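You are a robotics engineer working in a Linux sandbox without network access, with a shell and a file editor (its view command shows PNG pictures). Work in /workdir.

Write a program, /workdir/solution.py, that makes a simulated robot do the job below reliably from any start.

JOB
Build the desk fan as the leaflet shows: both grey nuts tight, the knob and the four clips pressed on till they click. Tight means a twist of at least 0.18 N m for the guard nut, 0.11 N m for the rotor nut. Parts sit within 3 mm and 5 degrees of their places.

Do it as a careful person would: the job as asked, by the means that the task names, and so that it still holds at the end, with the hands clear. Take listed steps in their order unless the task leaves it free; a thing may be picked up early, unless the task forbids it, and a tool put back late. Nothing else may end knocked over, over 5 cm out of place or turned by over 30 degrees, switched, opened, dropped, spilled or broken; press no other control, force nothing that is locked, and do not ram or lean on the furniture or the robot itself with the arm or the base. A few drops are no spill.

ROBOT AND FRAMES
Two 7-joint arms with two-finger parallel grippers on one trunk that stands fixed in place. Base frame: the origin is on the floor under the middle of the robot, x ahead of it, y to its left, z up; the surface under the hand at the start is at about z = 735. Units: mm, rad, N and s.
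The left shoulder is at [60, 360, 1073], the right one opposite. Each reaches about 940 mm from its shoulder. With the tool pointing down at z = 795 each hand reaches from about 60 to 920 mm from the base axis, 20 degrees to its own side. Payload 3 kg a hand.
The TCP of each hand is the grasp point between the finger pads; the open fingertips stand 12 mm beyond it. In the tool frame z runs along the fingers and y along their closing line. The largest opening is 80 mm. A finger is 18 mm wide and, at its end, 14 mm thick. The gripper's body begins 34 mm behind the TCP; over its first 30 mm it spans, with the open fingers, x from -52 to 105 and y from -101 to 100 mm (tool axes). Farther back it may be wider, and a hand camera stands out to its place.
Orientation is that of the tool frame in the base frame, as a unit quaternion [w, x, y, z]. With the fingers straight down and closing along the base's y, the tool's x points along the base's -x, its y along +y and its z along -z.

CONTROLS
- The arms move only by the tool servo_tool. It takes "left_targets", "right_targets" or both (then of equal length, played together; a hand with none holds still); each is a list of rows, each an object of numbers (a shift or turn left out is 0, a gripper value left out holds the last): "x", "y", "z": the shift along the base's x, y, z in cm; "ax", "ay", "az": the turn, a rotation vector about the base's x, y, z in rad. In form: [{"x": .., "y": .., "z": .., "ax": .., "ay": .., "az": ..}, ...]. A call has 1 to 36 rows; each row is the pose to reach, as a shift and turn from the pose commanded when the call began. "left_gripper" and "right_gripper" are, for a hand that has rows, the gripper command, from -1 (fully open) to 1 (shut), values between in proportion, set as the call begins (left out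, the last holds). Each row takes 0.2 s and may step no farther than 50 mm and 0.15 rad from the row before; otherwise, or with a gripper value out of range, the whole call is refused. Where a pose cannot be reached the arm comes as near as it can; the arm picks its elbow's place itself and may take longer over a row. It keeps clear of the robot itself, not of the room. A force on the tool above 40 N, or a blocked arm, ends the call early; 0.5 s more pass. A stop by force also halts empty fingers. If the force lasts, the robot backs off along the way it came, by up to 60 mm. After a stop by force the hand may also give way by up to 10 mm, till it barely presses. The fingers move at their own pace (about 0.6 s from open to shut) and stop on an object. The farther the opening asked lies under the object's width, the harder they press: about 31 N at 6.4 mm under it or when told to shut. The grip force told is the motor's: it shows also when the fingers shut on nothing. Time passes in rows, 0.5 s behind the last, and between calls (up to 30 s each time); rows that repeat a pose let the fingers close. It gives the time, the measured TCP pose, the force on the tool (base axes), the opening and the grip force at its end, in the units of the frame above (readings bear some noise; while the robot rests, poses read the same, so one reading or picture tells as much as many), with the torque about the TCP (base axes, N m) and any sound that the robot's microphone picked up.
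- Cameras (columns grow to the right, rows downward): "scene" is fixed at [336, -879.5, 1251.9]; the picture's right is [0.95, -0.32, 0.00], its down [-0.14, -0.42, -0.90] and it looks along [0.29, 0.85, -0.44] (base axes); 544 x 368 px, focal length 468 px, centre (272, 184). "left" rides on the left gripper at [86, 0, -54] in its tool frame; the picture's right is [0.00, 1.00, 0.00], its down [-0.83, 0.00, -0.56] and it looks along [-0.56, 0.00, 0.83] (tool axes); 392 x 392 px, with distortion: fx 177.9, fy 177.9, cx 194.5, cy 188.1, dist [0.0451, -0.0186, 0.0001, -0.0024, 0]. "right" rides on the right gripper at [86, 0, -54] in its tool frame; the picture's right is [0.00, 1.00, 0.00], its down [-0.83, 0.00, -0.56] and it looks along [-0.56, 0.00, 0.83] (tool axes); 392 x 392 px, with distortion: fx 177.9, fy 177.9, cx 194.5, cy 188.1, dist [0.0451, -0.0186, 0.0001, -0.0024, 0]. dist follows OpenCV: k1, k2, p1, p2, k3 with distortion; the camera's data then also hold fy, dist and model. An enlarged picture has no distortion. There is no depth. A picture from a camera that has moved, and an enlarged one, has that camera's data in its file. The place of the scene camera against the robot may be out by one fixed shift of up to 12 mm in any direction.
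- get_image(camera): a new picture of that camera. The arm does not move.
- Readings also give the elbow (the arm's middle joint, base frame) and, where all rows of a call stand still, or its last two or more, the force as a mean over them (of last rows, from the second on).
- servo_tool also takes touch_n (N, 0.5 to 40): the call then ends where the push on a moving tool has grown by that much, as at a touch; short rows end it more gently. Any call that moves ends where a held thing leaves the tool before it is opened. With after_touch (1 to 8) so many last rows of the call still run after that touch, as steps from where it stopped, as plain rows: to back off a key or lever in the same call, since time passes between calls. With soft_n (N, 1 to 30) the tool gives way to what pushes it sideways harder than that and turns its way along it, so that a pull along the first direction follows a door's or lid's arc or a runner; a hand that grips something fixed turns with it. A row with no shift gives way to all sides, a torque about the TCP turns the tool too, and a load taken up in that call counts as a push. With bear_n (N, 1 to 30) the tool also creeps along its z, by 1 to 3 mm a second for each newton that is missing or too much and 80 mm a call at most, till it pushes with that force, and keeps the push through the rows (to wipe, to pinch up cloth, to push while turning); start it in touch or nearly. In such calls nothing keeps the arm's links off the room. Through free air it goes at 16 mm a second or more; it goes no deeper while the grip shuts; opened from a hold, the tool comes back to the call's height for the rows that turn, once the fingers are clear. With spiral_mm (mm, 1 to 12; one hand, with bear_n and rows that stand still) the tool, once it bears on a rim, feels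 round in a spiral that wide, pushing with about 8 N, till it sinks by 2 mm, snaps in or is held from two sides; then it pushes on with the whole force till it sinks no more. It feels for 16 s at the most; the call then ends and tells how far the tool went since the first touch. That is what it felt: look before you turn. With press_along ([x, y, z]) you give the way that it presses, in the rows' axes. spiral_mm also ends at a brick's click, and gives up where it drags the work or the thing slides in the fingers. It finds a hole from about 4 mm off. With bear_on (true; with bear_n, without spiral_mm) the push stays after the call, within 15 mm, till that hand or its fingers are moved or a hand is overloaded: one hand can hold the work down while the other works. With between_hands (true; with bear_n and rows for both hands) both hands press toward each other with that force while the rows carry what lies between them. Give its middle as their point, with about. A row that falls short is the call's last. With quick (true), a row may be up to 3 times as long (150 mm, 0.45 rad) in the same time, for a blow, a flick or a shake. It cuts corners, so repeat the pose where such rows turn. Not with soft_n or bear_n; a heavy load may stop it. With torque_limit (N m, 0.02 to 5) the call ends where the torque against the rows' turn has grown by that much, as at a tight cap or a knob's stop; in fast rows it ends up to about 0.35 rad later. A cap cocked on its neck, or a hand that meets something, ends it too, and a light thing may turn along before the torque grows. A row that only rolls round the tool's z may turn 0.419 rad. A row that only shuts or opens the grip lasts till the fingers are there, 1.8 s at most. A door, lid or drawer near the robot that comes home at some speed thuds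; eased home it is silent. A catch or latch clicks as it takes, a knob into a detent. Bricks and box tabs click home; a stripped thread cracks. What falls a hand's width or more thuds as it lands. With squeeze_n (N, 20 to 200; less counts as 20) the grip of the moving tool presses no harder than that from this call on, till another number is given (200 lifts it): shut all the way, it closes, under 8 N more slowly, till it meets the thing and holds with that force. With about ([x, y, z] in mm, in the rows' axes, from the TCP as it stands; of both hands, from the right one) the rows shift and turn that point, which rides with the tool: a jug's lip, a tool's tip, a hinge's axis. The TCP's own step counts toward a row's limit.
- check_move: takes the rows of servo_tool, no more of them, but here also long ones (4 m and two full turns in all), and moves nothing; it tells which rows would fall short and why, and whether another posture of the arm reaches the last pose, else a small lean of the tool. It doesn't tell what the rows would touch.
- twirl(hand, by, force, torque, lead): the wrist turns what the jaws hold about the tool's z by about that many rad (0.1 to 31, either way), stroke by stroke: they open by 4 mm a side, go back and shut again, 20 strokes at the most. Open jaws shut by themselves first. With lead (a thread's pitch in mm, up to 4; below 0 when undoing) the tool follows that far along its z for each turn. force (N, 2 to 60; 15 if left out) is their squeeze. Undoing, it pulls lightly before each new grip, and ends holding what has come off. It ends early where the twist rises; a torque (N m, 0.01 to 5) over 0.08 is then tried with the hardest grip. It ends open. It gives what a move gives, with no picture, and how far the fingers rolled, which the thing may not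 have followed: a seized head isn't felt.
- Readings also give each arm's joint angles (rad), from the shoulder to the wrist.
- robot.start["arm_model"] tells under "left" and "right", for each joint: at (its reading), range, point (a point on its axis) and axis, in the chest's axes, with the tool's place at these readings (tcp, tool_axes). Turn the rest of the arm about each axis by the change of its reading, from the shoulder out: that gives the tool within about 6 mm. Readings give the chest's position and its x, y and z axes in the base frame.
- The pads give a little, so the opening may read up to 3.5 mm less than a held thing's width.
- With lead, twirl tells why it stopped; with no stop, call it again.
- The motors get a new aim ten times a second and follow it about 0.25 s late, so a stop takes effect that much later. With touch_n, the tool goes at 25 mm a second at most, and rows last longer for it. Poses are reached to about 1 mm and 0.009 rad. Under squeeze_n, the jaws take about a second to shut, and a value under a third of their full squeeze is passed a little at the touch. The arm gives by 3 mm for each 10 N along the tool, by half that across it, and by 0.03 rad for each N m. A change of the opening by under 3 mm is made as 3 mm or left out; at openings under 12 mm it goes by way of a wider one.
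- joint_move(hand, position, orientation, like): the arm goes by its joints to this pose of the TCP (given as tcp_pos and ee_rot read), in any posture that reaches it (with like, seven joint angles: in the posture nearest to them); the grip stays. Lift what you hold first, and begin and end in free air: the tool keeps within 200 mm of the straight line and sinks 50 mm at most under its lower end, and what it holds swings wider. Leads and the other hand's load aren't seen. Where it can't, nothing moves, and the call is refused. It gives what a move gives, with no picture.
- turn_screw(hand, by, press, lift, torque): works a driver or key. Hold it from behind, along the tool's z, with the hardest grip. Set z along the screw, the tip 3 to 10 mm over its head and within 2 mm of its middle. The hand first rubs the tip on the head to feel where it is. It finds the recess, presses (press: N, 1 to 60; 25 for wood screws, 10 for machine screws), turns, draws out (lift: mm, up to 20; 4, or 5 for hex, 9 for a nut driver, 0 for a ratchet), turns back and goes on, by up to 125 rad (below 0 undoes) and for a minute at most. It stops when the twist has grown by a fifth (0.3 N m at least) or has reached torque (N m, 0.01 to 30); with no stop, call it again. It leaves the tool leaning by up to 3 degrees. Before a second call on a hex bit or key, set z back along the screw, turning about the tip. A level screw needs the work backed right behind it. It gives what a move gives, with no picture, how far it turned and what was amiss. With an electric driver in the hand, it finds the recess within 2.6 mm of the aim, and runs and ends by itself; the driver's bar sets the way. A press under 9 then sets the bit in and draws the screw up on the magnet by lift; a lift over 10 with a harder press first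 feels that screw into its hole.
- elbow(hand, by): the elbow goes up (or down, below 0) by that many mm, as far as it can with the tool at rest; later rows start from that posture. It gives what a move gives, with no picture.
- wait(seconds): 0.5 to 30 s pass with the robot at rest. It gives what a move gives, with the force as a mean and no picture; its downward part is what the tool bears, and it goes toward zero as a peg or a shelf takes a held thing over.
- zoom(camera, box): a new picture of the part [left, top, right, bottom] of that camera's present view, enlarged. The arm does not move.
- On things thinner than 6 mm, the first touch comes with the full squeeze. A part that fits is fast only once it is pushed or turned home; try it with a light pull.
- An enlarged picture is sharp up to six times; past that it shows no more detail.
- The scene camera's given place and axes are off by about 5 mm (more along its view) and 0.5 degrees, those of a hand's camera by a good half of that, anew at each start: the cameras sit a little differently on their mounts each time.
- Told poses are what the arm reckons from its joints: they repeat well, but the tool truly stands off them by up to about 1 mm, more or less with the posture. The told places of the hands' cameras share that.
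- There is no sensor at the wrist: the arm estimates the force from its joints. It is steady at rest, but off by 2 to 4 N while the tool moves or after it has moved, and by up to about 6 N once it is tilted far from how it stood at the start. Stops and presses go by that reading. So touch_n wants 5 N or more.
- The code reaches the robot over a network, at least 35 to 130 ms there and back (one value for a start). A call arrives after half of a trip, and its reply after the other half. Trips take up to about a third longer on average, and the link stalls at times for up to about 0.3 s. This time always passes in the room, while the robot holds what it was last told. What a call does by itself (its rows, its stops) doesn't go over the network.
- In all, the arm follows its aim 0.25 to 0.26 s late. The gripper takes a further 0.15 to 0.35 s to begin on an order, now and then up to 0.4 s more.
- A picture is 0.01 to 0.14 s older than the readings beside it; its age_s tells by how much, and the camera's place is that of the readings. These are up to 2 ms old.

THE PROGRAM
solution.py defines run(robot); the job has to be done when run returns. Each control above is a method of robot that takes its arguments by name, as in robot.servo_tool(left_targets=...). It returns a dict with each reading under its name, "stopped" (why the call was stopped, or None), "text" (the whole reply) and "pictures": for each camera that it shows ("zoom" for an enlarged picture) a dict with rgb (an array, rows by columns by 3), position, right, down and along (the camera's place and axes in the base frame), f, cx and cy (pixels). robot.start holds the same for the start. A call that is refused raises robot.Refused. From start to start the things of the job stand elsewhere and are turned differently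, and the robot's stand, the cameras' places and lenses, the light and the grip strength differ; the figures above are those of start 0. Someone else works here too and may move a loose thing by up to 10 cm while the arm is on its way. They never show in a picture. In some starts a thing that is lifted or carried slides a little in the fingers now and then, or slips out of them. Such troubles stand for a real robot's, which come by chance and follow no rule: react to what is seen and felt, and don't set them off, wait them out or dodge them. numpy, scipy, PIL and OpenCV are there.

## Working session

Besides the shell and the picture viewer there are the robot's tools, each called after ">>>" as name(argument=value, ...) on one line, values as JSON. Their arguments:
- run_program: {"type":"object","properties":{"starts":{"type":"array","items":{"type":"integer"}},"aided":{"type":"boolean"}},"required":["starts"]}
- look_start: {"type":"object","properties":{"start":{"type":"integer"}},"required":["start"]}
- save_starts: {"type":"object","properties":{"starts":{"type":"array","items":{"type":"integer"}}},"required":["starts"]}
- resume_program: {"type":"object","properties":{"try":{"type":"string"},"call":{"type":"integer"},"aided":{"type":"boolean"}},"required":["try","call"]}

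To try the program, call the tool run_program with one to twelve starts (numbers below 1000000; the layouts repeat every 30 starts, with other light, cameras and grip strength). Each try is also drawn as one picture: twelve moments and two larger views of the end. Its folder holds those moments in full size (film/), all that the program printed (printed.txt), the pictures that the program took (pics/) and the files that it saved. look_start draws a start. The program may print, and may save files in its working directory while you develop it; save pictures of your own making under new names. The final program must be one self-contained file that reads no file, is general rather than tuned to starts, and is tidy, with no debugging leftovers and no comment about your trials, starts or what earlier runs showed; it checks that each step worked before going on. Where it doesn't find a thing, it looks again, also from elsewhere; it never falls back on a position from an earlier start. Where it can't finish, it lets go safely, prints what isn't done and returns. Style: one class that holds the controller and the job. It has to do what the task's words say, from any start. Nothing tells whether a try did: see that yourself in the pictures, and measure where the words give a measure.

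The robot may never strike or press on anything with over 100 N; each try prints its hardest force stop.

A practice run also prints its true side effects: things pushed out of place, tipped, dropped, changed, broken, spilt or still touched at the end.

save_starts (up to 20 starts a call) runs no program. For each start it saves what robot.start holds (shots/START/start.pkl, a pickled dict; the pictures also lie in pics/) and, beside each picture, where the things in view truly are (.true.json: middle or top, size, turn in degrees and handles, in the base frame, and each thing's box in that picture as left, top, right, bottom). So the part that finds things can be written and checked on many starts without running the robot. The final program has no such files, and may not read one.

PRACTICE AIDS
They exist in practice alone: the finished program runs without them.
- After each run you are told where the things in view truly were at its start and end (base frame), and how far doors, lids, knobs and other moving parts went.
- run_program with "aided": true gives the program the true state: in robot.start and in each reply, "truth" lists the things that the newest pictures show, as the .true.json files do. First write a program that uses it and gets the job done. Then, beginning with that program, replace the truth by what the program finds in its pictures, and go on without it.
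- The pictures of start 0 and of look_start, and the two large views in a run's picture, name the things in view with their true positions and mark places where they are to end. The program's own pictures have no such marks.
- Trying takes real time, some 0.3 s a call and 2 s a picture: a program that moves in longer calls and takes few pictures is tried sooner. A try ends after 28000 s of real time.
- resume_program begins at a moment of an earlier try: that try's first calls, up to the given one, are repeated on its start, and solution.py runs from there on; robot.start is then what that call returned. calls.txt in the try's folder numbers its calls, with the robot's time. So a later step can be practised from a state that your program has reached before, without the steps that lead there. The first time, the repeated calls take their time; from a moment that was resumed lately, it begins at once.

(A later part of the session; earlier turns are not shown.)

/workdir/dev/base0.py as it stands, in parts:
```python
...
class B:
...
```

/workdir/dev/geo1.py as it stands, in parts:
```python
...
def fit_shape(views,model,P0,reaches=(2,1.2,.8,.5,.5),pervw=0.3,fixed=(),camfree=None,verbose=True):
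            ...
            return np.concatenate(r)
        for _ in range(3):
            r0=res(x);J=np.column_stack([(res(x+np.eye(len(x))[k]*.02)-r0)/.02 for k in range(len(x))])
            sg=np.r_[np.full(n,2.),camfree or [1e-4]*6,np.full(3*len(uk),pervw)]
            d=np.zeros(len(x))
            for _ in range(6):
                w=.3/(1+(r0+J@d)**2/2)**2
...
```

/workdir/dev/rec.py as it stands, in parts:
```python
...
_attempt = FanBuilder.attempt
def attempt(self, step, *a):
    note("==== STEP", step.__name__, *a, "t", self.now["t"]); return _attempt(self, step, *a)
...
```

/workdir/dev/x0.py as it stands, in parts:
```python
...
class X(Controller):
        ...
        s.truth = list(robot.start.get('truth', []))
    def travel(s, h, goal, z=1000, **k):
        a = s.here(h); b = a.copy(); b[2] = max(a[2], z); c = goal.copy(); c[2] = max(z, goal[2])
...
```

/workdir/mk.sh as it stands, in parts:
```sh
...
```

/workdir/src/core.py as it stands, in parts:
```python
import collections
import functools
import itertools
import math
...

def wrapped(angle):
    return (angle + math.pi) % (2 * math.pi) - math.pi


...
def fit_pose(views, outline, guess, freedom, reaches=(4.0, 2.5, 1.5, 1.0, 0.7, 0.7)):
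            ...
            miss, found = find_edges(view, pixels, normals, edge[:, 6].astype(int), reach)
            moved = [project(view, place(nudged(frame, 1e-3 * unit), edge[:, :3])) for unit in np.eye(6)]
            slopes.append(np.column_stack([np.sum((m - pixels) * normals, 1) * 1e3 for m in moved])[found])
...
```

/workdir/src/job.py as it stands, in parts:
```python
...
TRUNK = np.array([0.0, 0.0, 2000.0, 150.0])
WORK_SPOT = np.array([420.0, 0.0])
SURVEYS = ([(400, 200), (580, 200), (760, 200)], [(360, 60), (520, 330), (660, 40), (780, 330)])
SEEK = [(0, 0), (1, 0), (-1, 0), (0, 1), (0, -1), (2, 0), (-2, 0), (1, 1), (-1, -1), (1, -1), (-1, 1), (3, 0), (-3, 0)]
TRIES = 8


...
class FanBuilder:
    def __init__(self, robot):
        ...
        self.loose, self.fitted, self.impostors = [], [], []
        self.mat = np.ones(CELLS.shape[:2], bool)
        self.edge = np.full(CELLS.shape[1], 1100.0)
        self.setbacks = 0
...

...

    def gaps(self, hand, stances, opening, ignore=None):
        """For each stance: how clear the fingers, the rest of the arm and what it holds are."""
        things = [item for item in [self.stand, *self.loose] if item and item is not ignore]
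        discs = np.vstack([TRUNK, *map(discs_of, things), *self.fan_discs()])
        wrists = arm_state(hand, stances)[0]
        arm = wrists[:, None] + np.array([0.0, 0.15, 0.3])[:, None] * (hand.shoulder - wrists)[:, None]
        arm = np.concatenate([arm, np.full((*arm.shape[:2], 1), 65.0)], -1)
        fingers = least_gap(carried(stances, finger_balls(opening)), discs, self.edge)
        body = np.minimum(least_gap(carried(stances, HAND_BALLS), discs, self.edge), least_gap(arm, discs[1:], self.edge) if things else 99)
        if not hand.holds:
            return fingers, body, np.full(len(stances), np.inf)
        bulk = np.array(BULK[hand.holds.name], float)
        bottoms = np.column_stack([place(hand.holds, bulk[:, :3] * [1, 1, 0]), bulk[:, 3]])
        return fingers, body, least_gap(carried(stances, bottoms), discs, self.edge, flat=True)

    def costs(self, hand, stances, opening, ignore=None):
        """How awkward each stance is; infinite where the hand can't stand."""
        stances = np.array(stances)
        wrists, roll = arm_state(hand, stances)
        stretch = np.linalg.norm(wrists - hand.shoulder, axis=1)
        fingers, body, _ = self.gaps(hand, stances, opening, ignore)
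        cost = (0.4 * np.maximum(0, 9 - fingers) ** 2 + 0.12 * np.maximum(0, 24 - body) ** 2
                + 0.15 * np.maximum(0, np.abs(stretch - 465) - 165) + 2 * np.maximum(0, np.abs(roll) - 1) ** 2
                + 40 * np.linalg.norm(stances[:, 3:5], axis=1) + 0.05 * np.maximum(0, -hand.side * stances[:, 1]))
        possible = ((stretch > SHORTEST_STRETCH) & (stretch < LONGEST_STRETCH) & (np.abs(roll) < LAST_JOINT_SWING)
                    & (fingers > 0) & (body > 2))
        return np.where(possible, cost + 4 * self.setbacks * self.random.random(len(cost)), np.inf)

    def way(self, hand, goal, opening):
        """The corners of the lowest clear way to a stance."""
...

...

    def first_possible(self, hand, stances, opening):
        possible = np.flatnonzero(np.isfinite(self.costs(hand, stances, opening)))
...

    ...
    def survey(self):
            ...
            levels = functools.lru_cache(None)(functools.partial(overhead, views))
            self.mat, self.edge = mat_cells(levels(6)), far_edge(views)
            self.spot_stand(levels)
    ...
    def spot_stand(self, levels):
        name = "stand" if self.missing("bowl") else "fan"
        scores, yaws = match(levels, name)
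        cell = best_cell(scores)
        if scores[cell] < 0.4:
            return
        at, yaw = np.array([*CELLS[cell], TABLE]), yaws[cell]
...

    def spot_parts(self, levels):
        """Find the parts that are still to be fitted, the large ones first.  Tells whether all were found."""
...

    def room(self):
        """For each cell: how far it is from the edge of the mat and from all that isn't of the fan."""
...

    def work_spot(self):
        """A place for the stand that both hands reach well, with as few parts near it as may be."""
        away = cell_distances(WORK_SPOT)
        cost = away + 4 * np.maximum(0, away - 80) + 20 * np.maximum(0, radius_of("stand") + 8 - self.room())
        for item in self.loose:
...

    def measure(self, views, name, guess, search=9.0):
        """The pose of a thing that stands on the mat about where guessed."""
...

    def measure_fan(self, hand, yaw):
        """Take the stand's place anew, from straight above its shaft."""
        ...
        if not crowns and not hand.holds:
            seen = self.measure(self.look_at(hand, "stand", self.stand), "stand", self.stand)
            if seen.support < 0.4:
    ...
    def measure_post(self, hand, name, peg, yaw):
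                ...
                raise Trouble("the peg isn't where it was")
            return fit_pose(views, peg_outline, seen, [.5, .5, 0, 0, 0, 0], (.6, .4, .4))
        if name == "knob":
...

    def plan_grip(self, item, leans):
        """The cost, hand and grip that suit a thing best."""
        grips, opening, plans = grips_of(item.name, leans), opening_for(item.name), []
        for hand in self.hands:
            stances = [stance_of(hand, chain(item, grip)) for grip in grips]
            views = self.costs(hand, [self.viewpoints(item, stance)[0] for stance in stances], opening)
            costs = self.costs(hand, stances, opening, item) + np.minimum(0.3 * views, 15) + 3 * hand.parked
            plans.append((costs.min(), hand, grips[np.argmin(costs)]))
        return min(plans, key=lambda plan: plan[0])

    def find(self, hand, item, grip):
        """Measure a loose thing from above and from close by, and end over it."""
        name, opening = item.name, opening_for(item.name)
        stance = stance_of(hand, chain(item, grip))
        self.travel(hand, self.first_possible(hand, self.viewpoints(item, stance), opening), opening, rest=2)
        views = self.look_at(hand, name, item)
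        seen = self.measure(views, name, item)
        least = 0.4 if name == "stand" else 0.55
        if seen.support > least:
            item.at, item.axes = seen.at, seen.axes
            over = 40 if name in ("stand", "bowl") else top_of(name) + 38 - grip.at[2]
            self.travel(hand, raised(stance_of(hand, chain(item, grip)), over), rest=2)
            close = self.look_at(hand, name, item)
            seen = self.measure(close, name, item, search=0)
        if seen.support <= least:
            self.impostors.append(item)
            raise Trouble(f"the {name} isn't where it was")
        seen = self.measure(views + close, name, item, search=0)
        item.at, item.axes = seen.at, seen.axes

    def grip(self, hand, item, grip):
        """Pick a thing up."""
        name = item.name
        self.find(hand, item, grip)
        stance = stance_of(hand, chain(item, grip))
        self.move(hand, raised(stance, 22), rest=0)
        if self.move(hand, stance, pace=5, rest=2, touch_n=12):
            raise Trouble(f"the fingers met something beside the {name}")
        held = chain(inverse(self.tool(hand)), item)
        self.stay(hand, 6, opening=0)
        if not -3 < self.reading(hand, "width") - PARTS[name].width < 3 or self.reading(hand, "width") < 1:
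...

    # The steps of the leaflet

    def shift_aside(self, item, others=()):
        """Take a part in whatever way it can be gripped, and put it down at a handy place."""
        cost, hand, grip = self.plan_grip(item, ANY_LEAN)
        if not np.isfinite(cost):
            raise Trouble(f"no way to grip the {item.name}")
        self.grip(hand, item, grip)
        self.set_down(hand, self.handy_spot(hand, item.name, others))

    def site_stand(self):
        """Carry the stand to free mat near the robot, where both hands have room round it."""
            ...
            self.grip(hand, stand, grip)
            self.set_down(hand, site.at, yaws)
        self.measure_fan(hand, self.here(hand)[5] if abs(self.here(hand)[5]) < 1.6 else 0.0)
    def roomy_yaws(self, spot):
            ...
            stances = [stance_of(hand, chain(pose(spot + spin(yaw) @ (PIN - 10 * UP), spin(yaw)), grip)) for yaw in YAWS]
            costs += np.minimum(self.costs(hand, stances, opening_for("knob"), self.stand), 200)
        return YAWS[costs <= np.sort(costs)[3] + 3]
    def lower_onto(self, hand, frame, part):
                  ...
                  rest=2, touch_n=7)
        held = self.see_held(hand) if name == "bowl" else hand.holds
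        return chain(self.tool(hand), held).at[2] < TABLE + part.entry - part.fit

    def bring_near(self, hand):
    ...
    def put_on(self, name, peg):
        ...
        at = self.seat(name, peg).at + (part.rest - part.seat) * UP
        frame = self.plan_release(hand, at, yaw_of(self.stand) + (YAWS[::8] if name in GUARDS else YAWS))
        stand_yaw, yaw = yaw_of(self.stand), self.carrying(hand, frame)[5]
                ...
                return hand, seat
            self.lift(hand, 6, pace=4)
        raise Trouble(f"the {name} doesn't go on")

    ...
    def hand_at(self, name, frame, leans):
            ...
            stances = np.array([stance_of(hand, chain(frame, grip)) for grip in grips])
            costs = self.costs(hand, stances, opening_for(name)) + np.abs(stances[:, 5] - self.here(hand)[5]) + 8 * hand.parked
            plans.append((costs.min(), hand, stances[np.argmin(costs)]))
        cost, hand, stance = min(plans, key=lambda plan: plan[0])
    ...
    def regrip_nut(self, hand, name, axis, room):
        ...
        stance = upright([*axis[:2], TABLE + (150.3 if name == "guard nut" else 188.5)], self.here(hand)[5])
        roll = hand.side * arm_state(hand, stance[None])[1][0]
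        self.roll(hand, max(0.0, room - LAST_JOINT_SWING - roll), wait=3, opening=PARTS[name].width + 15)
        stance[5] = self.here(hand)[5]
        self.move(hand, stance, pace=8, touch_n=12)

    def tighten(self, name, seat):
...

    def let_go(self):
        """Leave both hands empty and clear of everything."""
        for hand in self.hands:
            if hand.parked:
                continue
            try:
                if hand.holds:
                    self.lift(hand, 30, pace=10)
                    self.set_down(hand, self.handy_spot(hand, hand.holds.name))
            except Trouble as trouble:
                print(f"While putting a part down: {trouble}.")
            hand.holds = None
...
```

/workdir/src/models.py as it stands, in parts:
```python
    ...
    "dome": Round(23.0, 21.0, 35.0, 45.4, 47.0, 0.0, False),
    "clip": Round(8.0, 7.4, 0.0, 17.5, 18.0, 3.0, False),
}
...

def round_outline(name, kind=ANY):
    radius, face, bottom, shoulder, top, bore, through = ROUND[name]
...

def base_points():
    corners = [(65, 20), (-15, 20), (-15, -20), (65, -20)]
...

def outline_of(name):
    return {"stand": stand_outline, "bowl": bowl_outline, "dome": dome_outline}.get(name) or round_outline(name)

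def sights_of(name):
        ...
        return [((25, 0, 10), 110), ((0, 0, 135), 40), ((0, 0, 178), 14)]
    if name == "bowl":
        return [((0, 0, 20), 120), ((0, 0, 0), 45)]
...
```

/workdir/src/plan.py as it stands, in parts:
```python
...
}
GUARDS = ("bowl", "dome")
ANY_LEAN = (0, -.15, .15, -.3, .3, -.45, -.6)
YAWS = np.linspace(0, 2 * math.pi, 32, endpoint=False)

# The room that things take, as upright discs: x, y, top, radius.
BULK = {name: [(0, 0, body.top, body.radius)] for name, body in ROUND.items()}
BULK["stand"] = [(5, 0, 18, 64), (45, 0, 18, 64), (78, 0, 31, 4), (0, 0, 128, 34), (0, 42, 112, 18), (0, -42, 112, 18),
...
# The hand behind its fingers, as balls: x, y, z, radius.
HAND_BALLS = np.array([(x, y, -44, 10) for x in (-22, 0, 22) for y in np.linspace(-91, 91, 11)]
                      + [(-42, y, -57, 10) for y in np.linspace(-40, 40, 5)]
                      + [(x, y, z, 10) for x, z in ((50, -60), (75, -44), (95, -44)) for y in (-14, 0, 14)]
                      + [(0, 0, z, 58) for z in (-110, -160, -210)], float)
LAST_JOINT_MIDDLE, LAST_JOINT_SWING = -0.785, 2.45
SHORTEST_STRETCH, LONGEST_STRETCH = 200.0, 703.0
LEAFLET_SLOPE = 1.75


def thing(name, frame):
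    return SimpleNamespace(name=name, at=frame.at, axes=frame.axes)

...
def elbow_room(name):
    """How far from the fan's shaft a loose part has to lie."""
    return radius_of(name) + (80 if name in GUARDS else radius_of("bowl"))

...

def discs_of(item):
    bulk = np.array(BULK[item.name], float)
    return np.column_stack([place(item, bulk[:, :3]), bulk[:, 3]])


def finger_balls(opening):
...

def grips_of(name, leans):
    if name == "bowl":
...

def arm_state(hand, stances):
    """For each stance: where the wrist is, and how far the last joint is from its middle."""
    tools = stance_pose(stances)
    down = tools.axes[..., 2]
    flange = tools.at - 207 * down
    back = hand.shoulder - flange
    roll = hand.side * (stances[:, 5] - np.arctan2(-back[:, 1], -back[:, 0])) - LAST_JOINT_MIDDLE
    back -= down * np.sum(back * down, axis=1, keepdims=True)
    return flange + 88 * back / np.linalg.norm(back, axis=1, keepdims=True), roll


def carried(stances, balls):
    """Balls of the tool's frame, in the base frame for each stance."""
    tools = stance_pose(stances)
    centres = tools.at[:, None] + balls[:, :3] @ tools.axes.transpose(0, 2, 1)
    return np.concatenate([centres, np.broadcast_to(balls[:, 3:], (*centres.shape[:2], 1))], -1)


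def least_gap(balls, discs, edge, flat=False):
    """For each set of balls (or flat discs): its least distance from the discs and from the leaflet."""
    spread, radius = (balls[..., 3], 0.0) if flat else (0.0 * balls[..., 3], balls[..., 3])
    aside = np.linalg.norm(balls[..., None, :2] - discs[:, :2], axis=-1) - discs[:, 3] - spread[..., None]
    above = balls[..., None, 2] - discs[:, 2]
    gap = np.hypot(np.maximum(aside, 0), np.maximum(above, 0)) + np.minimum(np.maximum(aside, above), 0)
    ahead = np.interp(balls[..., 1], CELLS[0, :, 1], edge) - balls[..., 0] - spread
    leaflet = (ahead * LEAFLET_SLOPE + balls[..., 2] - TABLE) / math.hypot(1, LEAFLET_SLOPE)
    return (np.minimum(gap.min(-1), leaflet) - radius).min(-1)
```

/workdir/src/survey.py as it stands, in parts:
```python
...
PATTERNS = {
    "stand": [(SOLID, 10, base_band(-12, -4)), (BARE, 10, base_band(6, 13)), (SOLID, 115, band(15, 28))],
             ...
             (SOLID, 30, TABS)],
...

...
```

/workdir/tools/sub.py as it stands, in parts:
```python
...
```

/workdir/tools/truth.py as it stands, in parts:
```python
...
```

View /workdir/v/a.png

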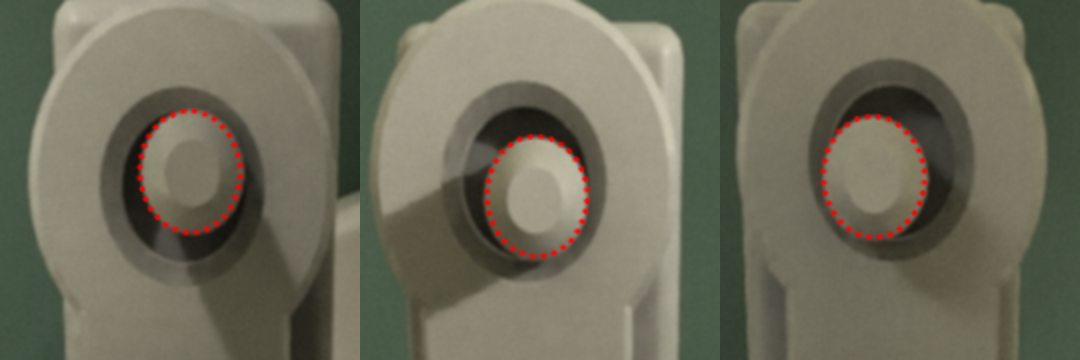

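```bash
cd /workdir && cp -r src src_033 && python - <<'E'
exec(open('tools/sub.py').read())
# ---- core
sub('core','''def wrapped(angle):''','''def unit(vectors):
    return vectors / np.linalg.norm(vectors, axis=-1, keepdims=True)


def square_to(vectors, axes):
    """The directions of these vectors, with their parts along the axes taken away."""
    return unit(vectors - axes * np.sum(vectors * axes, axis=-1, keepdims=True))


def wrapped(angle):''')
sub('core','''place(nudged(frame, 1e-3 * unit), edge[:, :3])) for unit in np.eye(6)]''','''place(nudged(frame, nudge), edge[:, :3])) for nudge in 1e-3 * np.eye(6)]''')
# ---- models
sub('models','Round(8.0, 7.4, 0.0, 17.5, 18.0, 3.0, False)','Round(7.75, 7.45, 0.0, 16.6, 17.5, 3.0, False)')
between('models','def round_outline(','def base_points','''def profile_of(name):
    body = ROUND[name]
    return [(body.radius, body.bottom), (body.radius, body.shoulder), (body.face, body.top)]


def middle_height(name, tilt):
    """How high the middle of a small part is when it rests on the mat with this tilt."""
    return ROUND[name].radius * abs(math.sin(tilt)) + ROUND[name].top / 2 * abs(math.cos(tilt))


def toppled_pose(name, topples):
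    """A small part's own frame after so many quarter turns toward -x, in the frame of its place on the mat."""
    axes = turn([0, -topples * math.pi / 2, 0])
    return pose(middle_height(name, topples * math.pi / 2) * UP - axes[:, 2] * ROUND[name].top / 2, axes)


def toppled_outline(name, topples):
    points = place(toppled_pose(name, topples), solid(profile_of(name)))
    return lambda view, frame: silhouette(view, frame, points, ANY)


def bore_shows(view, name, frame, z):
    """Whether the end of a small part at this height of its own frame has a dark hole."""
    def brightness(radius):
        return np.median(sample(view.log, project(view, place(frame, ring(radius, z, ANY)[None, :, :3]))).mean(-1))
    return brightness(0.45 * ROUND[name].bore) < brightness(ROUND[name].bore + 2.5) - 0.2


def round_outline(name, kind=ANY):
    _, face, _, _, top, bore, through = ROUND[name]
    profile = profile_of(name)
    rings = [ring(face, top, ANY, 32)] + [ring(bore, top, ANY, 32)] * through

    def outline(view, frame):
        if name in ("rotor", "dome"):
            return np.vstack([post(view, frame, profile, (0, 0), kind, 64)] + rings)
        return np.vstack([silhouette(view, frame, solid(profile), kind)] + rings)
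    return outline


''')
sub('models','''def outline_of(name):
    return''','''def outline_of(name, topples=0):
    if topples:
        return toppled_outline(name, topples)
    return''')
# ---- plan
sub('plan','''GUARDS = ("bowl", "dome")
ANY_LEAN = (0, -.15, .15, -.3, .3, -.45, -.6)
''','''GUARDS = ("bowl", "dome")
SMALL = ("knob", "guard nut", "spacer", "rotor nut", "clip")
# A tool that leans by a positive angle has its camera's side down.
ANY_LEAN = (0, -.15, .15, -.3, .3, .4, -.45, -.6, -.75)
TIPPING_LEAN = 0.4
''')
between('plan','HAND_BALLS =','LAST_JOINT_MIDDLE, ','''HAND_BALLS = np.array([(x, y, -44, 10) for x in (-22, 0, 22) for y in np.linspace(-91, 91, 11)]
                      + [(x, y, -75, 10) for x in (-22, 22) for y in (-91, -65, 65, 91)]
                      + [(-42, y, z, 10) for y in np.linspace(-40, 40, 5) for z in (-57, -75)]
                      + [(x, y, z, 10) for x, z in ((50, -60), (75, -44), (95, -44)) for y in (-14, 0, 14)]
                      + [(0, 0, z, 58) for z in (-110, -160, -210)], float)
# The wrist and the forearm, as balls of ARM_RADIUS: how far up the forearm, and how far to its side.
ARM_BALLS = np.array([(0, -75), (0, 0), (0, 75), (90, -65), (90, 0), (90, 65), (180, 0)], float)
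ARM_RADIUS, UPPER_ARM, FOREARM, FOREARM_KINK = 55.0, 326.6, 392.8, 0.21
''')
sub('plan','''LAST_JOINT_MIDDLE, LAST_JOINT_SWING = -0.785, 2.45
''','''LAST_JOINT_MIDDLE, LAST_JOINT_SWING, LEAST_WRIST_PITCH = -0.785, 2.45, -0.45
''')
sub('plan','''def thing(name, frame):
    return SimpleNamespace(name=name, at=frame.at, axes=frame.axes)''','''def thing(name, frame, topples=0):
    """A thing at its place.  A small part may lie on its side (one topple) or upside down (two)."""
    return SimpleNamespace(name=name, at=frame.at, axes=frame.axes, topples=topples)''')
sub('plan','''    return radius_of(name) + (80 if name in GUARDS else radius_of("bowl"))''','''    return radius_of(name) + (80 if name in GUARDS else 120 if name in ("knob", "rotor") else 160)''')
sub('plan','''def discs_of(item):
    bulk = np.array(BULK[item.name], float)
''','''def discs_of(item):
    bulk = np.array(BULK[item.name], float)
    if item.topples == 1:
        bulk[0, 2:] = 2 * bulk[0, 3], math.hypot(bulk[0, 3], bulk[0, 2] / 2)
''')
between('plan','def grips_of(','    if name == "bowl":','''def tipping_grip(height, yaw, lean):
    """The tool's pose that has a small part's middle, at this height, just inside the fingertips."""
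    axes = spin(yaw) @ turn([0, -lean, 0]) @ DOWN
    return pose(height * UP - axes @ [-3, 0, 8.5], axes)


def grips_of(name, leans, topples=0):
    if topples:
        height = max(9.0, middle_height(name, topples * math.pi / 2))
        yaws = YAWS if topples == 2 else (0.0,) if leans == (TIPPING_LEAN,) and not ROUND[name].through else (0.0, math.pi)
        return [tipping_grip(height, yaw, lean) for lean in leans for yaw in yaws]
''')
between('plan','def arm_state(','def carried(','''def arm_state(hand, stances):
    """How the arm stands for each stance, with its elbow up.

    It tells the stretch from shoulder to wrist, the wrist's pitch, how far the last
    joint has rolled from its middle, and the balls of the wrist and the forearm.
    """
    axes = stance_pose(stances).axes
    down = axes[..., 2]
    flange = stances[:, :3] - 207 * down
    forearm = unit(hand.shoulder - flange)
    for _ in range(2):
        back = square_to(forearm + 0.3 * square_to(hand.shoulder - flange, UP), down)
        wrist = flange + 88 * back
        stretch, inward = np.linalg.norm(hand.shoulder - wrist, axis=1), unit(hand.shoulder - wrist)
        cosine = np.clip((stretch ** 2 + FOREARM ** 2 - UPPER_ARM ** 2) / (2 * FOREARM * stretch), -1, 1)
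        rise = FOREARM_KINK + np.arccos(cosine)[:, None]
        forearm = np.cos(rise) * inward + np.sin(rise) * square_to(UP, inward)
    centres = wrist[:, None] + ARM_BALLS[:, :1] * forearm[:, None] + ARM_BALLS[:, 1:] * np.cross(down, back)[:, None]
    rough = stances[:, 5] - np.arctan2(-inward[:, 1], -inward[:, 0])
    roll = rough + wrapped(np.arctan2(np.sum(back * axes[..., 1], 1), np.sum(back * axes[..., 0], 1)) - rough)
    return SimpleNamespace(stretch=stretch, pitch=np.arctan2(np.sum(forearm * back, 1), -np.sum(forearm * down, 1)),
                           roll=hand.side * roll - LAST_JOINT_MIDDLE,
                           balls=np.concatenate([centres, np.full((*centres.shape[:2], 1), ARM_RADIUS)], -1))


''')
E
python - <<'E'
exec(open('/workdir/tools/off.py').read())
for run in ('033_start10',):
    L=pickle.load(open(f'/workdir/runs/{run}/replies.pkl','rb'))
    b=FanBuilder(SimpleNamespace(start=unpack(L[0][2])))
    for h in b.hands:
        out=[];last=-99
        for n,k,r in L:
            if h.name+'_elbow' not in r: continue
            b.now.update(r)
            if not k.get(h.name+'_targets') or r['t']-last<(8 if np.linalg.norm(b.here(h)[3:5])>.1 else 80): continue
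            last=r['t'];q=r[h.name+'_joint angles'];a=arm_state(h,b.here(h)[None])
            out.append(f"t{r['t']:.0f} l{np.linalg.norm(b.here(h)[3:5]):.2f} dr{a.roll[0]+LAST_JOINT_MIDDLE-q[6]:.2f} p{a.pitch[0]:.2f}/{q[5]:.2f}")
        print(run,h.name,' | '.join(out))
E
```

```text
033_start10 left t2 l0.00 dr0.01 p1.08/1.08 | t112 l0.28 dr-0.60 p-0.02/0.14 | t399 l0.25 dr-0.15 p1.10/1.12 | t409 l0.29 dr-0.28 p0.93/0.99 | t418 l0.29 dr-0.23 p0.74/0.70 | t427 l0.30 dr-0.01 p1.03/1.03 | t439 l0.30 dr-0.02 p1.13/1.13 | t448 l0.30 dr-0.02 p1.00/1.00 | t456 l0.15 dr-0.09 p0.98/1.00 | t466 l0.15 dr-0.10 p0.98/1.00 | t474 l0.15 dr-0.03 p0.73/0.73 | t827 l0.00 dr-0.04 p0.79/0.79
033_start10 right t9 l0.00 dr0.04 p0.90/0.90 | t69 l0.28 dr-0.04 p0.60/0.60 | t77 l0.28 dr-0.04 p0.51/0.51 | t86 l0.28 dr-0.12 p0.46/0.47 | t95 l0.28 dr-0.12 p0.47/0.47 | t177 l0.00 dr-0.00 p1.04/1.04 | t260 l0.01 dr0.19 p0.78/0.81 | t365 l0.01 dr-0.08 p0.79/0.79 | t488 l0.00 dr0.24 p0.50/0.53 | t569 l0.00 dr-0.17 p0.86/0.88 | t650 l0.00 dr0.16 p0.42/0.43 | t730 l0.00 dr0.15 p0.56/0.57 | t812 l0.01 dr-0.09 p1.04/1.05
```

```bash
cd /workdir && python - <<'E'
exec(open('tools/sub.py').read())
sub('job','''WORK_SPOT = ''','''# The table as a disc, lowered so that the hand may come nearer to it than to the things on it.
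FLOOR = np.array([0.0, 0.0, TABLE - 10, 5000.0])
WORK_SPOT = ''')
sub('job','''TRIES = 8
''','''# The least gap for the hand's body: in general, and at the fan's own seats.
WIDE_BERTH, CLOSE_BERTH = 12.0, 2.0
TRIES = 8
''')
sub('job','''        self.mat = np.ones(CELLS.shape[:2], bool)
''','''        self.room = np.full(CELLS.shape[:2], 1000.0)
''')
between('job','    def gaps(','    def way(','''    def gaps(self, hand, stances, opening, ignore=None):
        """For each stance: how clear the fingers, the rest of the arm and what it holds are."""
        things = [item for item in [self.stand, *self.loose] if item and item is not ignore]
        discs = np.vstack([TRUNK, *map(discs_of, things), *self.fan_discs(), FLOOR])
        fingers = least_gap(carried(stances, finger_balls(opening)), discs[:-1], self.edge)
        body = np.minimum(least_gap(carried(stances, HAND_BALLS), discs, self.edge),
                          least_gap(arm_state(hand, stances).balls, discs[1:], self.edge))
        if not hand.holds:
            return fingers, body, np.full(len(stances), np.inf)
        bulk = np.array(BULK[hand.holds.name], float)
        bottoms = np.column_stack([place(hand.holds, bulk[:, :3] * [1, 1, 0]), bulk[:, 3]])
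        return fingers, body, least_gap(carried(stances, bottoms), discs[:-1], self.edge, flat=True)

    def costs(self, hand, stances, opening, ignore=None, berth=WIDE_BERTH):
        """How awkward each stance is; infinite where the hand can't stand."""
        stances = np.array(stances)
        arm, balls = arm_state(hand, stances), carried(stances, HAND_BALLS)
        fingers, body, _ = self.gaps(hand, stances, opening, ignore)
        off_mat = np.maximum(0, 15 - self.room[cell_of(balls)]) * (balls[..., 2] - balls[..., 3] < TABLE + 18)
        cost = (0.4 * np.maximum(0, 9 - fingers) ** 2 + 0.12 * np.maximum(0, 24 - body) ** 2 + 4 * off_mat.max(1)
                + 0.15 * np.maximum(0, np.abs(arm.stretch - 465) - 165) + 2 * np.maximum(0, np.abs(arm.roll) - 1) ** 2
                + 40 * np.maximum(0, 0.25 - arm.pitch) + 40 * np.linalg.norm(stances[:, 3:5], axis=1)
                + 0.05 * np.maximum(0, -hand.side * stances[:, 1]))
        possible = ((arm.stretch > SHORTEST_STRETCH) & (arm.stretch < LONGEST_STRETCH) & (arm.pitch > LEAST_WRIST_PITCH)
                    & (np.abs(arm.roll) < LAST_JOINT_SWING) & (fingers > 0) & (body > berth))
        return np.where(possible, cost + 4 * self.setbacks * self.random.random(len(cost)), np.inf)

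''')
between('job','    def travel(','    def first_possible','''    def raise_elbow(self, hand):
        """Bring the elbow back over the arm if it has swung out."""
        out = square_to(self.tool(hand).at - 207 * self.tool(hand).axes[:, 2] - hand.shoulder, UP)
        if abs(np.cross(out, self.reading(hand, "elbow") - hand.shoulder)[2]) > 110:
            with contextlib.suppress(Trouble):
                self.call("elbow", hand=hand.name, by=200)

    def travel(self, hand, goal, opening=None, rest=1):
        """Go to a stance, with the other hand out of the way."""
        for other in self.hands:
            if other is not hand and not other.parked:
                self.park(other)
        hand.parked = False
        self.raise_elbow(hand)
        self.move(hand, *self.way(hand, goal, opening), opening=opening, rest=rest)

    def park(self, hand):
        for other in self.hands:
            other.parked = True
        self.travel(hand, upright([380, hand.side * 590, TABLE + 305], 0.0), rest=0)
        hand.parked = True

''')
sub('core','import collections\n','import collections\nimport contextlib\n')
sub('survey','''def best_cell(scores):''','''def cell_of(points):
    """The indices of the cells nearest to these points."""
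    steps = np.clip(np.rint((points[..., :2] - CELLS[0, 0]) / CELL), 0, np.array(CELLS.shape[:2]) - 1).astype(int)
    return steps[..., 0], steps[..., 1]


def best_cell(scores):''')
between('job','            self.mat, self.edge = mat_cells','    def spot_parts','''            self.edge = far_edge(views)
            self.spot_stand(levels)
            complete = self.spot_parts(levels)
            self.map_room(mat_cells(levels(6)))
            if complete and self.stand:
                return

    def scores_for(self, levels, name):
        """How well a thing fits each cell, and its yaw there; less where it was looked for in vain."""
        scores, yaws = match(levels, name)
        for impostor in self.impostors:
            scores[cell_distances(impostor.at) < (25 if name == "stand" else 10)] *= 0.5 if impostor.name == name else 1.0
        return scores, yaws

    def spot_stand(self, levels):
        name = "stand" if self.missing("bowl") else "fan"
        scores, yaws = self.scores_for(levels, name)
        cell = best_cell(scores)
        if scores[cell] < 0.25:
            return
        at, yaw = np.array([*CELLS[cell], TABLE]), yaws[cell]
        if self.stand:
            change = wrapped((yaw - yaw_of(self.stand)) * 2 * math.pi / SYMMETRY[name]) * SYMMETRY[name] / (2 * math.pi)
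            if np.linalg.norm(at - self.stand.at) < 6 and abs(change) < 0.1:
                return
            yaw = yaw_of(self.stand) + change
        self.stand = thing("stand", pose(at, spin(yaw)))

''')
sub('job','''            scores, yaws = match(levels, name)
            for impostor in self.impostors:
                scores[cell_distances(impostor.at) < 10] *= 0.5 if impostor.name == name else 1.0
            for _ in''','''            scores, yaws = self.scores_for(levels, name)
            for _ in''')
between('job','    def room(self):','    def work_spot','''    def map_room(self, mat):
        """Note for each cell how far it is from the edge of the mat and from all that isn't of the fan."""
        for item in filter(None, [self.stand, *self.loose]):
            mat = mat | (cell_distances(item.at) < radius_of(item.name) + 12)
        self.room = CELL * cv2.distanceTransform(mat.astype(np.uint8), cv2.DIST_L2, 5)

    def free_spots(self, hand, others=()):
        """Handy places on the mat for the held part, with room to work round it; the best first."""
        name, space = hand.holds.name, 110 if hand.holds.topples else 70
        cost = cell_distances(HANDY_SPOT * [1, hand.side])
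        cost += 20 * np.maximum(0, radius_of(name) + (10 if name in GUARDS else 30) - self.room)
        for item in filter(None, [self.stand, *self.loose, *others]):
            apart, distances = radius_of(name) + radius_of(item.name), cell_distances(item.at)
            cost += 20 * np.maximum(0, apart + 10 - distances) + 3 * np.maximum(0, apart + space - distances) * (apart < 150)
            if item.name == "stand":
                cost += 10 * np.maximum(0, elbow_room(name) - distances)
        spots, worst = [], cost.min() + 300
        while len(spots) < 8 and cost.min() < worst:
            spots.append(np.array([*CELLS[best_cell(-cost)], TABLE]))
            cost[cell_distances(spots[-1]) < 60] = np.inf
        return spots

''')
sub('job','WORK_SPOT = np.array([420.0, 0.0])','WORK_SPOT, HANDY_SPOT = np.array([420.0, 0.0]), np.array([620.0, 200.0])')
sub('job','radius_of("stand") + 8 - self.room())','radius_of("stand") + 8 - self.room)')
between('job','    def measure(self, views','    def measure_fan','''    def measure(self, views, item, search=9.0):
        """The pose of a thing that is on the mat about where and how it is thought to be."""
        outline, guess = outline_of(item.name, item.topples), item
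        turns = item.name in ("stand", *GUARDS) or item.topples == 1
        if search:
            yaws = YAWS[:16] - math.pi / 2 if item.topples == 1 else np.linspace(-.12, .12, 7) if turns else (0.0,)
            guess = search_pose(views, outline, guess, lattice((search, search, 0), 1.0), 1.0, yaws)
        reaches = (3, 2, 1.2, .8, .6) if item.name in GUARDS else (2, 1.2, .8, .5, .5)
        seen = fit_pose(views, outline, guess, [3, 3, 0.7 if turns else 1.5, 0, 0, .05 * turns], reaches)
        seen.at[2], seen.topples = TABLE, item.topples
        return seen

    def measure_small(self, views, item):
        """The same for a small part, which may be upright, on its side or upside down."""
        name, body = item.name, ROUND[item.name]
        seen = self.measure(views, thing(name, item), search=14)
        if seen.support < 0.9:
            seen = max(seen, self.measure(views, thing(name, item, 1), search=14), key=lambda fit: fit.support)
        if not seen.topples and not body.through and bore_shows(views[0], name, seen, body.top):
            seen = self.measure(views, thing(name, seen, 2), search=0)
        return seen

''')
sub('job','self.measure(self.look_at(hand, "stand", self.stand), "stand", self.stand)','self.measure(self.look_at(hand, "stand", self.stand), self.stand)')
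sub('job','''            return fit_pose(views, peg_outline, seen, [.5, .5, 0, 0, 0, 0], (.6, .4, .4))''','''            seen = search_pose(views, peg_outline, seen, lattice((1.25, 1.25, 0), 0.25), 0.3)
            return fit_pose(views, peg_outline, seen, [.5, .5, 0, 0, 0, 0], (.5, .4, .4))''')
between('job','    def plan_grip(','    # The steps of the leaflet','''    def plan_grip(self, item, leans):
        """The cost, hand and grip that suit a thing best."""
        grips, opening, plans = grips_of(item.name, leans, item.topples), opening_for(item.name), []
        for hand in self.hands:
            stances = [stance_of(hand, chain(item, grip)) for grip in grips]
            views = self.costs(hand, [self.viewpoints(item, stance)[0] for stance in stances], opening)
            costs = self.costs(hand, stances, opening, item) + np.minimum(0.3 * views, 15) + 3 * hand.parked
            plans.append((costs.min(), hand, grips[np.argmin(costs)]))
        return min(plans, key=lambda plan: plan[0])

    def accept(self, item, seen):
        """Take over what was measured of a thing.  Tells whether it lies as it was thought to."""
        if seen.support < (0.4 if item.name == "stand" else 0.55):
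            self.impostors.append(item)
            raise Trouble(f"the {item.name} isn't where it was")
        as_thought = seen.topples == item.topples and abs(wrapped(yaw_of(seen) - yaw_of(item))) < 0.3
        item.at, item.axes, item.topples = seen.at, seen.axes, seen.topples
        return as_thought

    def find(self, hand, item, grip):
        """Measure a loose thing from above and from close by, and end over it.  Tells whether the grip still suits it."""
        name, opening = item.name, opening_for(item.name)
        stance = stance_of(hand, chain(item, grip))
        self.travel(hand, self.first_possible(hand, self.viewpoints(item, stance), opening), opening, rest=2)
        views = self.look_at(hand, name, item)
        if not self.accept(item, (self.measure_small if name in SMALL else self.measure)(views, item)):
            return False
        over = 40 if name in ("stand", "bowl") else discs_of(item)[0, 2] - TABLE + 38 - grip.at[2]
        self.travel(hand, raised(stance_of(hand, chain(item, grip)), over), rest=2)
        close = self.look_at(hand, name, item)
        self.accept(copy.copy(item), self.measure(close, item, search=0))
        self.accept(item, self.measure(views + close, item, search=0))
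        if item.topples == 1 and not ROUND[name].through and grip.axes[0, 0] < 0:
            if bore_shows(close[0], name, chain(item, toppled_pose(name, 1)), ROUND[name].top):
                item.axes = spin(math.pi) @ item.axes
                return False
        return True

    def grip(self, hand, item, grip):
        """Pick a thing up.  Leaves it, and tells so, if it turns out to lie otherwise than planned for."""
        name = item.name
        if not self.find(hand, item, grip):
            return False
        if self.move(hand, stance_of(hand, chain(item, grip)), pace=5, rest=2, touch_n=12):
            raise Trouble(f"the fingers met something beside the {name}")
        held = chain(inverse(self.tool(hand)), item)
        self.stay(hand, 6, opening=0)
        if not -3 < self.reading(hand, "width") - PARTS[name].width < 3 or self.reading(hand, "width") < 1:
            raise Trouble(f"the fingers didn't close on the {name}")
        if name != "bowl":
            held.at[1] = 0.0
        hand.holds, hand.first_sight = thing(name, held, item.topples), None
        if name == "stand":
            self.stand = None
        else:
            self.loose = [other for other in self.loose if other is not item]
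        if name in ROUND and name != "dome" and not item.topples:
            hand.first_sight = self.see_held(hand)
        self.lift(hand, 25, pace=15)
        self.check_hold(hand)
        return True

    def see_held(self, hand):
        """Where the hand's camera sees the held part, in the tool's frame, and how surely."""
        name = hand.holds.name
        views = self.look_at(hand, name, chain(self.tool(hand), hand.holds))
        guess = chain(views[0].tool, hand.holds)
        if name in GUARDS:
            seen = fit_pose(views, outline_of(name), guess, [2, 2, 2, .03, .03, .05], (3, 2, 1.2, .8, .6))
        else:
            seen = fit_pose(views, outline_of(name), guess, [1.5, 1.5, .05, .05, .05, 0], (2, 1.2, .8, .5, .5))
        held = thing(name, chain(inverse(views[0].tool), seen))
        held.support = seen.support
        return held

    def check_hold(self, hand):
        """Make sure that the held part is still where it is thought to be."""
        name = hand.holds.name
        if name not in GUARDS and not hand.first_sight:
            return
        seen = self.see_held(hand)
        if seen.support < 0.45:
            raise Trouble(f"the {name} sits badly in the fingers")
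        if name in GUARDS:
            hand.holds = seen
            return
        change = chain(inverse(hand.first_sight), seen)
        if np.linalg.norm(change.at) > 2.8 or tilt_of(change) > 0.11:
            raise Trouble(f"the {name} has slid in the fingers")

    def plan_release(self, hand, spots, yaws, berth=WIDE_BERTH):
        """Of these places and yaws for the held part: the pose that the hand can best give it."""
        frames = [pose(at, spin(yaw)) for at in spots for yaw in yaws]
        stances = np.array([self.carrying(hand, frame) for frame in frames])
        costs = self.costs(hand, stances, opening_for(hand.holds.name), berth=berth) + np.abs(stances[:, 5] - self.here(hand)[5])
        costs += 4 * (np.arange(len(frames)) // len(yaws))
        if not np.isfinite(costs.min()):
            raise Trouble(f"no room to put the {hand.holds.name} down")
        return frames[np.argmin(costs)]

    def release(self, hand):
        name, hand.holds = hand.holds.name, None
        self.stay(hand, 4, opening=opening_for(name))
        self.lift(hand, 50)

    def set_down(self, hand, spots, yaws=YAWS):
        """Put the held thing on the mat."""
        name, topples = hand.holds.name, hand.holds.topples
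        frame = self.plan_release(hand, spots, yaws[np.abs(wrapped(yaws)) < 1.8] if topples == 1 else yaws)
        stance = self.carrying(hand, frame)
        self.travel(hand, raised(stance, 18))
        self.move(hand, raised(stance, -2), pace=3, touch_n=7)
        if name == "stand":
            self.stand = thing(name, frame)
        else:
            self.loose.append(thing(name, frame, topples))
        self.release(hand)

    def shift_aside(self, item, others=()):
        """Take a part in whatever way it can be gripped, and put it down at a handy place."""
        cost, hand, grip = self.plan_grip(item, ANY_LEAN)
        if not np.isfinite(cost):
            raise Trouble(f"no way to grip the {item.name}")
        if self.grip(hand, item, grip):
            self.set_down(hand, self.free_spots(hand, others))

    def tip_up(self, item):
        """Give a toppled part a quarter turn toward upright: take it leaning one way, and put it down leaning the other."""
        name = item.name
        cost, hand, grip = self.plan_grip(item, (TIPPING_LEAN,))
        if not np.isfinite(cost):
            self.shift_aside(item)
        elif self.grip(hand, item, grip):
            lean = -1.0 if item.topples == 2 and radius_of(name) > 10 else -0.8
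            height = middle_height(name, item.topples * math.pi / 2 - TIPPING_LEAN + lean)
            hand.holds = thing(name, inverse(tipping_grip(height, 0.0, lean)), item.topples - 1)
            self.set_down(hand, self.free_spots(hand))

    def drag_rotor(self, item):
        """Draw the rotor toward the robot, with the fingertips on its hub."""
        plans = []
        for hand, way in itertools.product(self.hands, np.linspace(-1.2, 1.2, 13)):
            out = math.atan2(*(item.at - hand.shoulder)[1::-1])
            axes = spin(out + math.pi) @ turn([0, 0.8, 0]) @ DOWN
            start = stance_of(hand, pose(item.at + 37 * UP - 11 * heading(out), axes))
            pull = -np.clip(np.linalg.norm((item.at - hand.shoulder)[:2]) - 720, 30, 90) * heading(out + way)
            path = item.at + np.linspace(0, 1, 8)[:, None] * pull
            room = min(np.linalg.norm(path - other.at, axis=1).min() - radius_of(other.name)
                       for other in [self.stand, *self.loose] if other is not item) - radius_of("rotor")
            stances = [start, start + [*pull, 0, 0, 0]]
            plans.append((self.costs(hand, stances, 0, item).max() + 20 * abs(way) + 3 * max(0, 15 - room), hand, stances, pull))
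        cost, hand, (start, end), pull = min(plans, key=lambda plan: plan[0])
        if not np.isfinite(cost):
            raise Trouble("the rotor is out of reach")
        self.travel(hand, raised(start, 45), opening=0, rest=3)
        seen = self.measure(self.look_at(hand, "rotor", item), item)
        shift = np.array([*(seen.at - item.at), 0, 0, 0])
        if seen.support < 0.45 or not self.move(hand, raised(start + shift, -5), pace=4, touch_n=6):
            raise Trouble("the rotor isn't where it was")
        self.move(hand, self.here(hand) + end - start, pace=6, bear_n=6, press_along=[0, 0, -1])
        self.lift(hand, 40)
        self.survey()

    def take(self, name):
        """Pick up a part so that it can go on the fan; right it or fetch it nearer first if it lies badly for that."""
        for _ in range(9):
            items = [item for item in self.loose if item.name == name]
            if not items:
                raise Trouble(f"the {name} isn't to be seen")
            plans = [(*self.plan_grip(item, PARTS[name].leans), item) for item in items]
            cost, hand, grip, item = min(plans, key=lambda plan: (plan[3].topples > 0, plan[0]))
            if item.topples:
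                self.tip_up(item)
            elif np.isfinite(cost):
                if self.grip(hand, item, grip):
                    return hand
            elif name == "rotor":
                self.drag_rotor(item)
            else:
                self.shift_aside(item)
        raise Trouble(f"no way to grip the {name}")

''')
sub('core','import contextlib\n','import contextlib\nimport copy\n')
between('job','    def shift_aside(self, item, others=()):\n        """Take a part in whatever way it can be gripped, and put it down at a handy place."""\n        cost, hand, grip = self.plan_grip(item, ANY_LEAN)\n        if not np.isfinite(cost):\n            raise Trouble(f"no way to grip the {item.name}")\n        self.grip','    def site_stand','')
sub('job','''            self.set_down(hand, site.at, yaws)''','''            self.set_down(hand, [site.at], yaws)''')
sub('job','''opening_for("knob"), self.stand), 200)''','''opening_for("knob"), self.stand), 200)''')
sub('job','''        held = self.see_held(hand) if name == "bowl" else hand.holds
        return chain(self.tool(hand), held).at[2] < TABLE + part.entry - part.fit
''','''        held = self.see_held(hand) if name == "bowl" else hand.holds
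        return getattr(held, "support", 1) > 0.45 and chain(self.tool(hand), held).at[2] < TABLE + part.entry - part.fit
''')
sub('job','''self.plan_release(hand, at, yaw_of(self.stand) + (YAWS[::8] if name in GUARDS else YAWS))''','''self.plan_release(hand, [at], yaw_of(self.stand) + (YAWS[::8] if name in GUARDS else YAWS), CLOSE_BERTH)''')
sub('job','''            self.lift(hand, 6, pace=4)
''','''            self.lift(hand, 10 if name in GUARDS else 6, pace=4)
            self.check_hold(hand)
''')
sub('job','''            costs = self.costs(hand, stances, opening_for(name)) + np.abs(stances[:, 5] - self.here(hand)[5]) + 8 * hand.parked
''','''            costs = self.costs(hand, stances, opening_for(name), berth=CLOSE_BERTH)
            costs += np.abs(stances[:, 5] - self.here(hand)[5]) + 8 * hand.parked
''')
sub('job','''        roll = hand.side * arm_state(hand, stance[None])[1][0]
''','''        roll = hand.side * arm_state(hand, stance[None]).roll[0]
''')
sub('job','''        self.move(hand, stance, pace=8, touch_n=12)
''','''        for _ in range(3):
            self.move(hand, stance, pace=8, rest=2, touch_n=12)
            if abs(self.tool(hand).at[2] - stance[2]) < 0.7:
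                break
''')
between('job','    def let_go(','    def attempt','''    def let_go(self):
        """Leave both hands empty and clear of everything."""
        for hand in self.hands:
            if hand.holds:
                self.lift(hand, 30, pace=10)
                self.set_down(hand, self.free_spots(hand))
            elif not hand.parked:
                self.stay(hand, 4, opening=min(80.0, self.reading(hand, "width") + 16))
                self.lift(hand, np.clip(TABLE + 325 - self.tool(hand).at[2], 0, 40), pace=15)

''')
sub('survey','''(SOLID, 115, band(15, 28))],
    "fan"''','''(SOLID, 115, band(15, 28)),
              (BARE, 115, band(0, 12, (68, 0)))],
    "fan"''')
E
./mk.sh && python dev/sv1.py 033_start16 033_start10 032_start10
```

```text
built
16 12 stand .55(12)/.44 bowl .63(0)/.15 dome .85(1)/.37 rotor .72(3)/.37 knob .91(2)/.30 guard n .83(0)/.27 spacer .96(0)/.01 rotor n 1.00(1)/.46 [,510,-505] clip .84(3) .98(1) .99(0) .94(0)/.44 [,705,-310] 
10 12 stand .85(3)/.51 bowl .83(2)/.12 dome .86(3)/.13 rotor .86(3)/.17 knob .88(2)/.41 [762,175] guard n .89(1)/.26 spacer .96(1)/.16 rotor n .99(1)/.36 clip .96(2) .97(2) .98(3) .99(1)/.42 [437,,42] 
10 12 stand .85(3)/.51 bowl .83(2)/.12 dome .86(3)/.13 rotor .86(3)/.17 knob .89(2)/.41 [762,172] guard n .87(1)/.26 spacer .96(1)/.16 rotor n .99(1)/.35 clip .96(2) .98(1) .97(3) .99(1)/.41 [437,,40] 
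```

```bash
cd /workdir && cat > dev/sv5.py <<'E'
exec(open('/workdir/tools/off.py').read())
r=Run(sys.argv[1]);S=r.surveys();vs=r.survey_views(S[0][:12]);lv=functools.lru_cache(None)(lambda z:overhead(vs,z))
sc,yw=match(lv,'stand');t=[t for t in truth(r.layout) if t['name']=='fan stand'][0];print(t['centre'],t['yaw']-90)
for k in range(4):
    c=best_cell(sc);print(CELLS[c],sc[c],np.degrees(yw[c]));sc[cell_distances(CELLS[c])<25]=0
ims=[(255*np.dstack([lv(z)[...,SOLID]]*3)).astype(np.uint8)[::-1,::-1] for z in (10,115)]
cv2.imwrite('/workdir/v/a.png',np.vstack([np.hstack(ims),cv2.resize(np.hstack([v.rgb[...,::-1] for v in (vs[2],vs[3],vs[8],vs[9])]),(1120,280))]))
E
python dev/sv5.py 033_start16
```

```text
[623.0, 133.0, 826.0] -196.0
[645.  137.5] 0.5504366 246.37185190625397
[605.  147.5] 0.54821795 269.2901637114869
[822.5 405. ] 0.43736166 309.3972093706446
[877.5 407.5] 0.4225656 234.91269600363756
```

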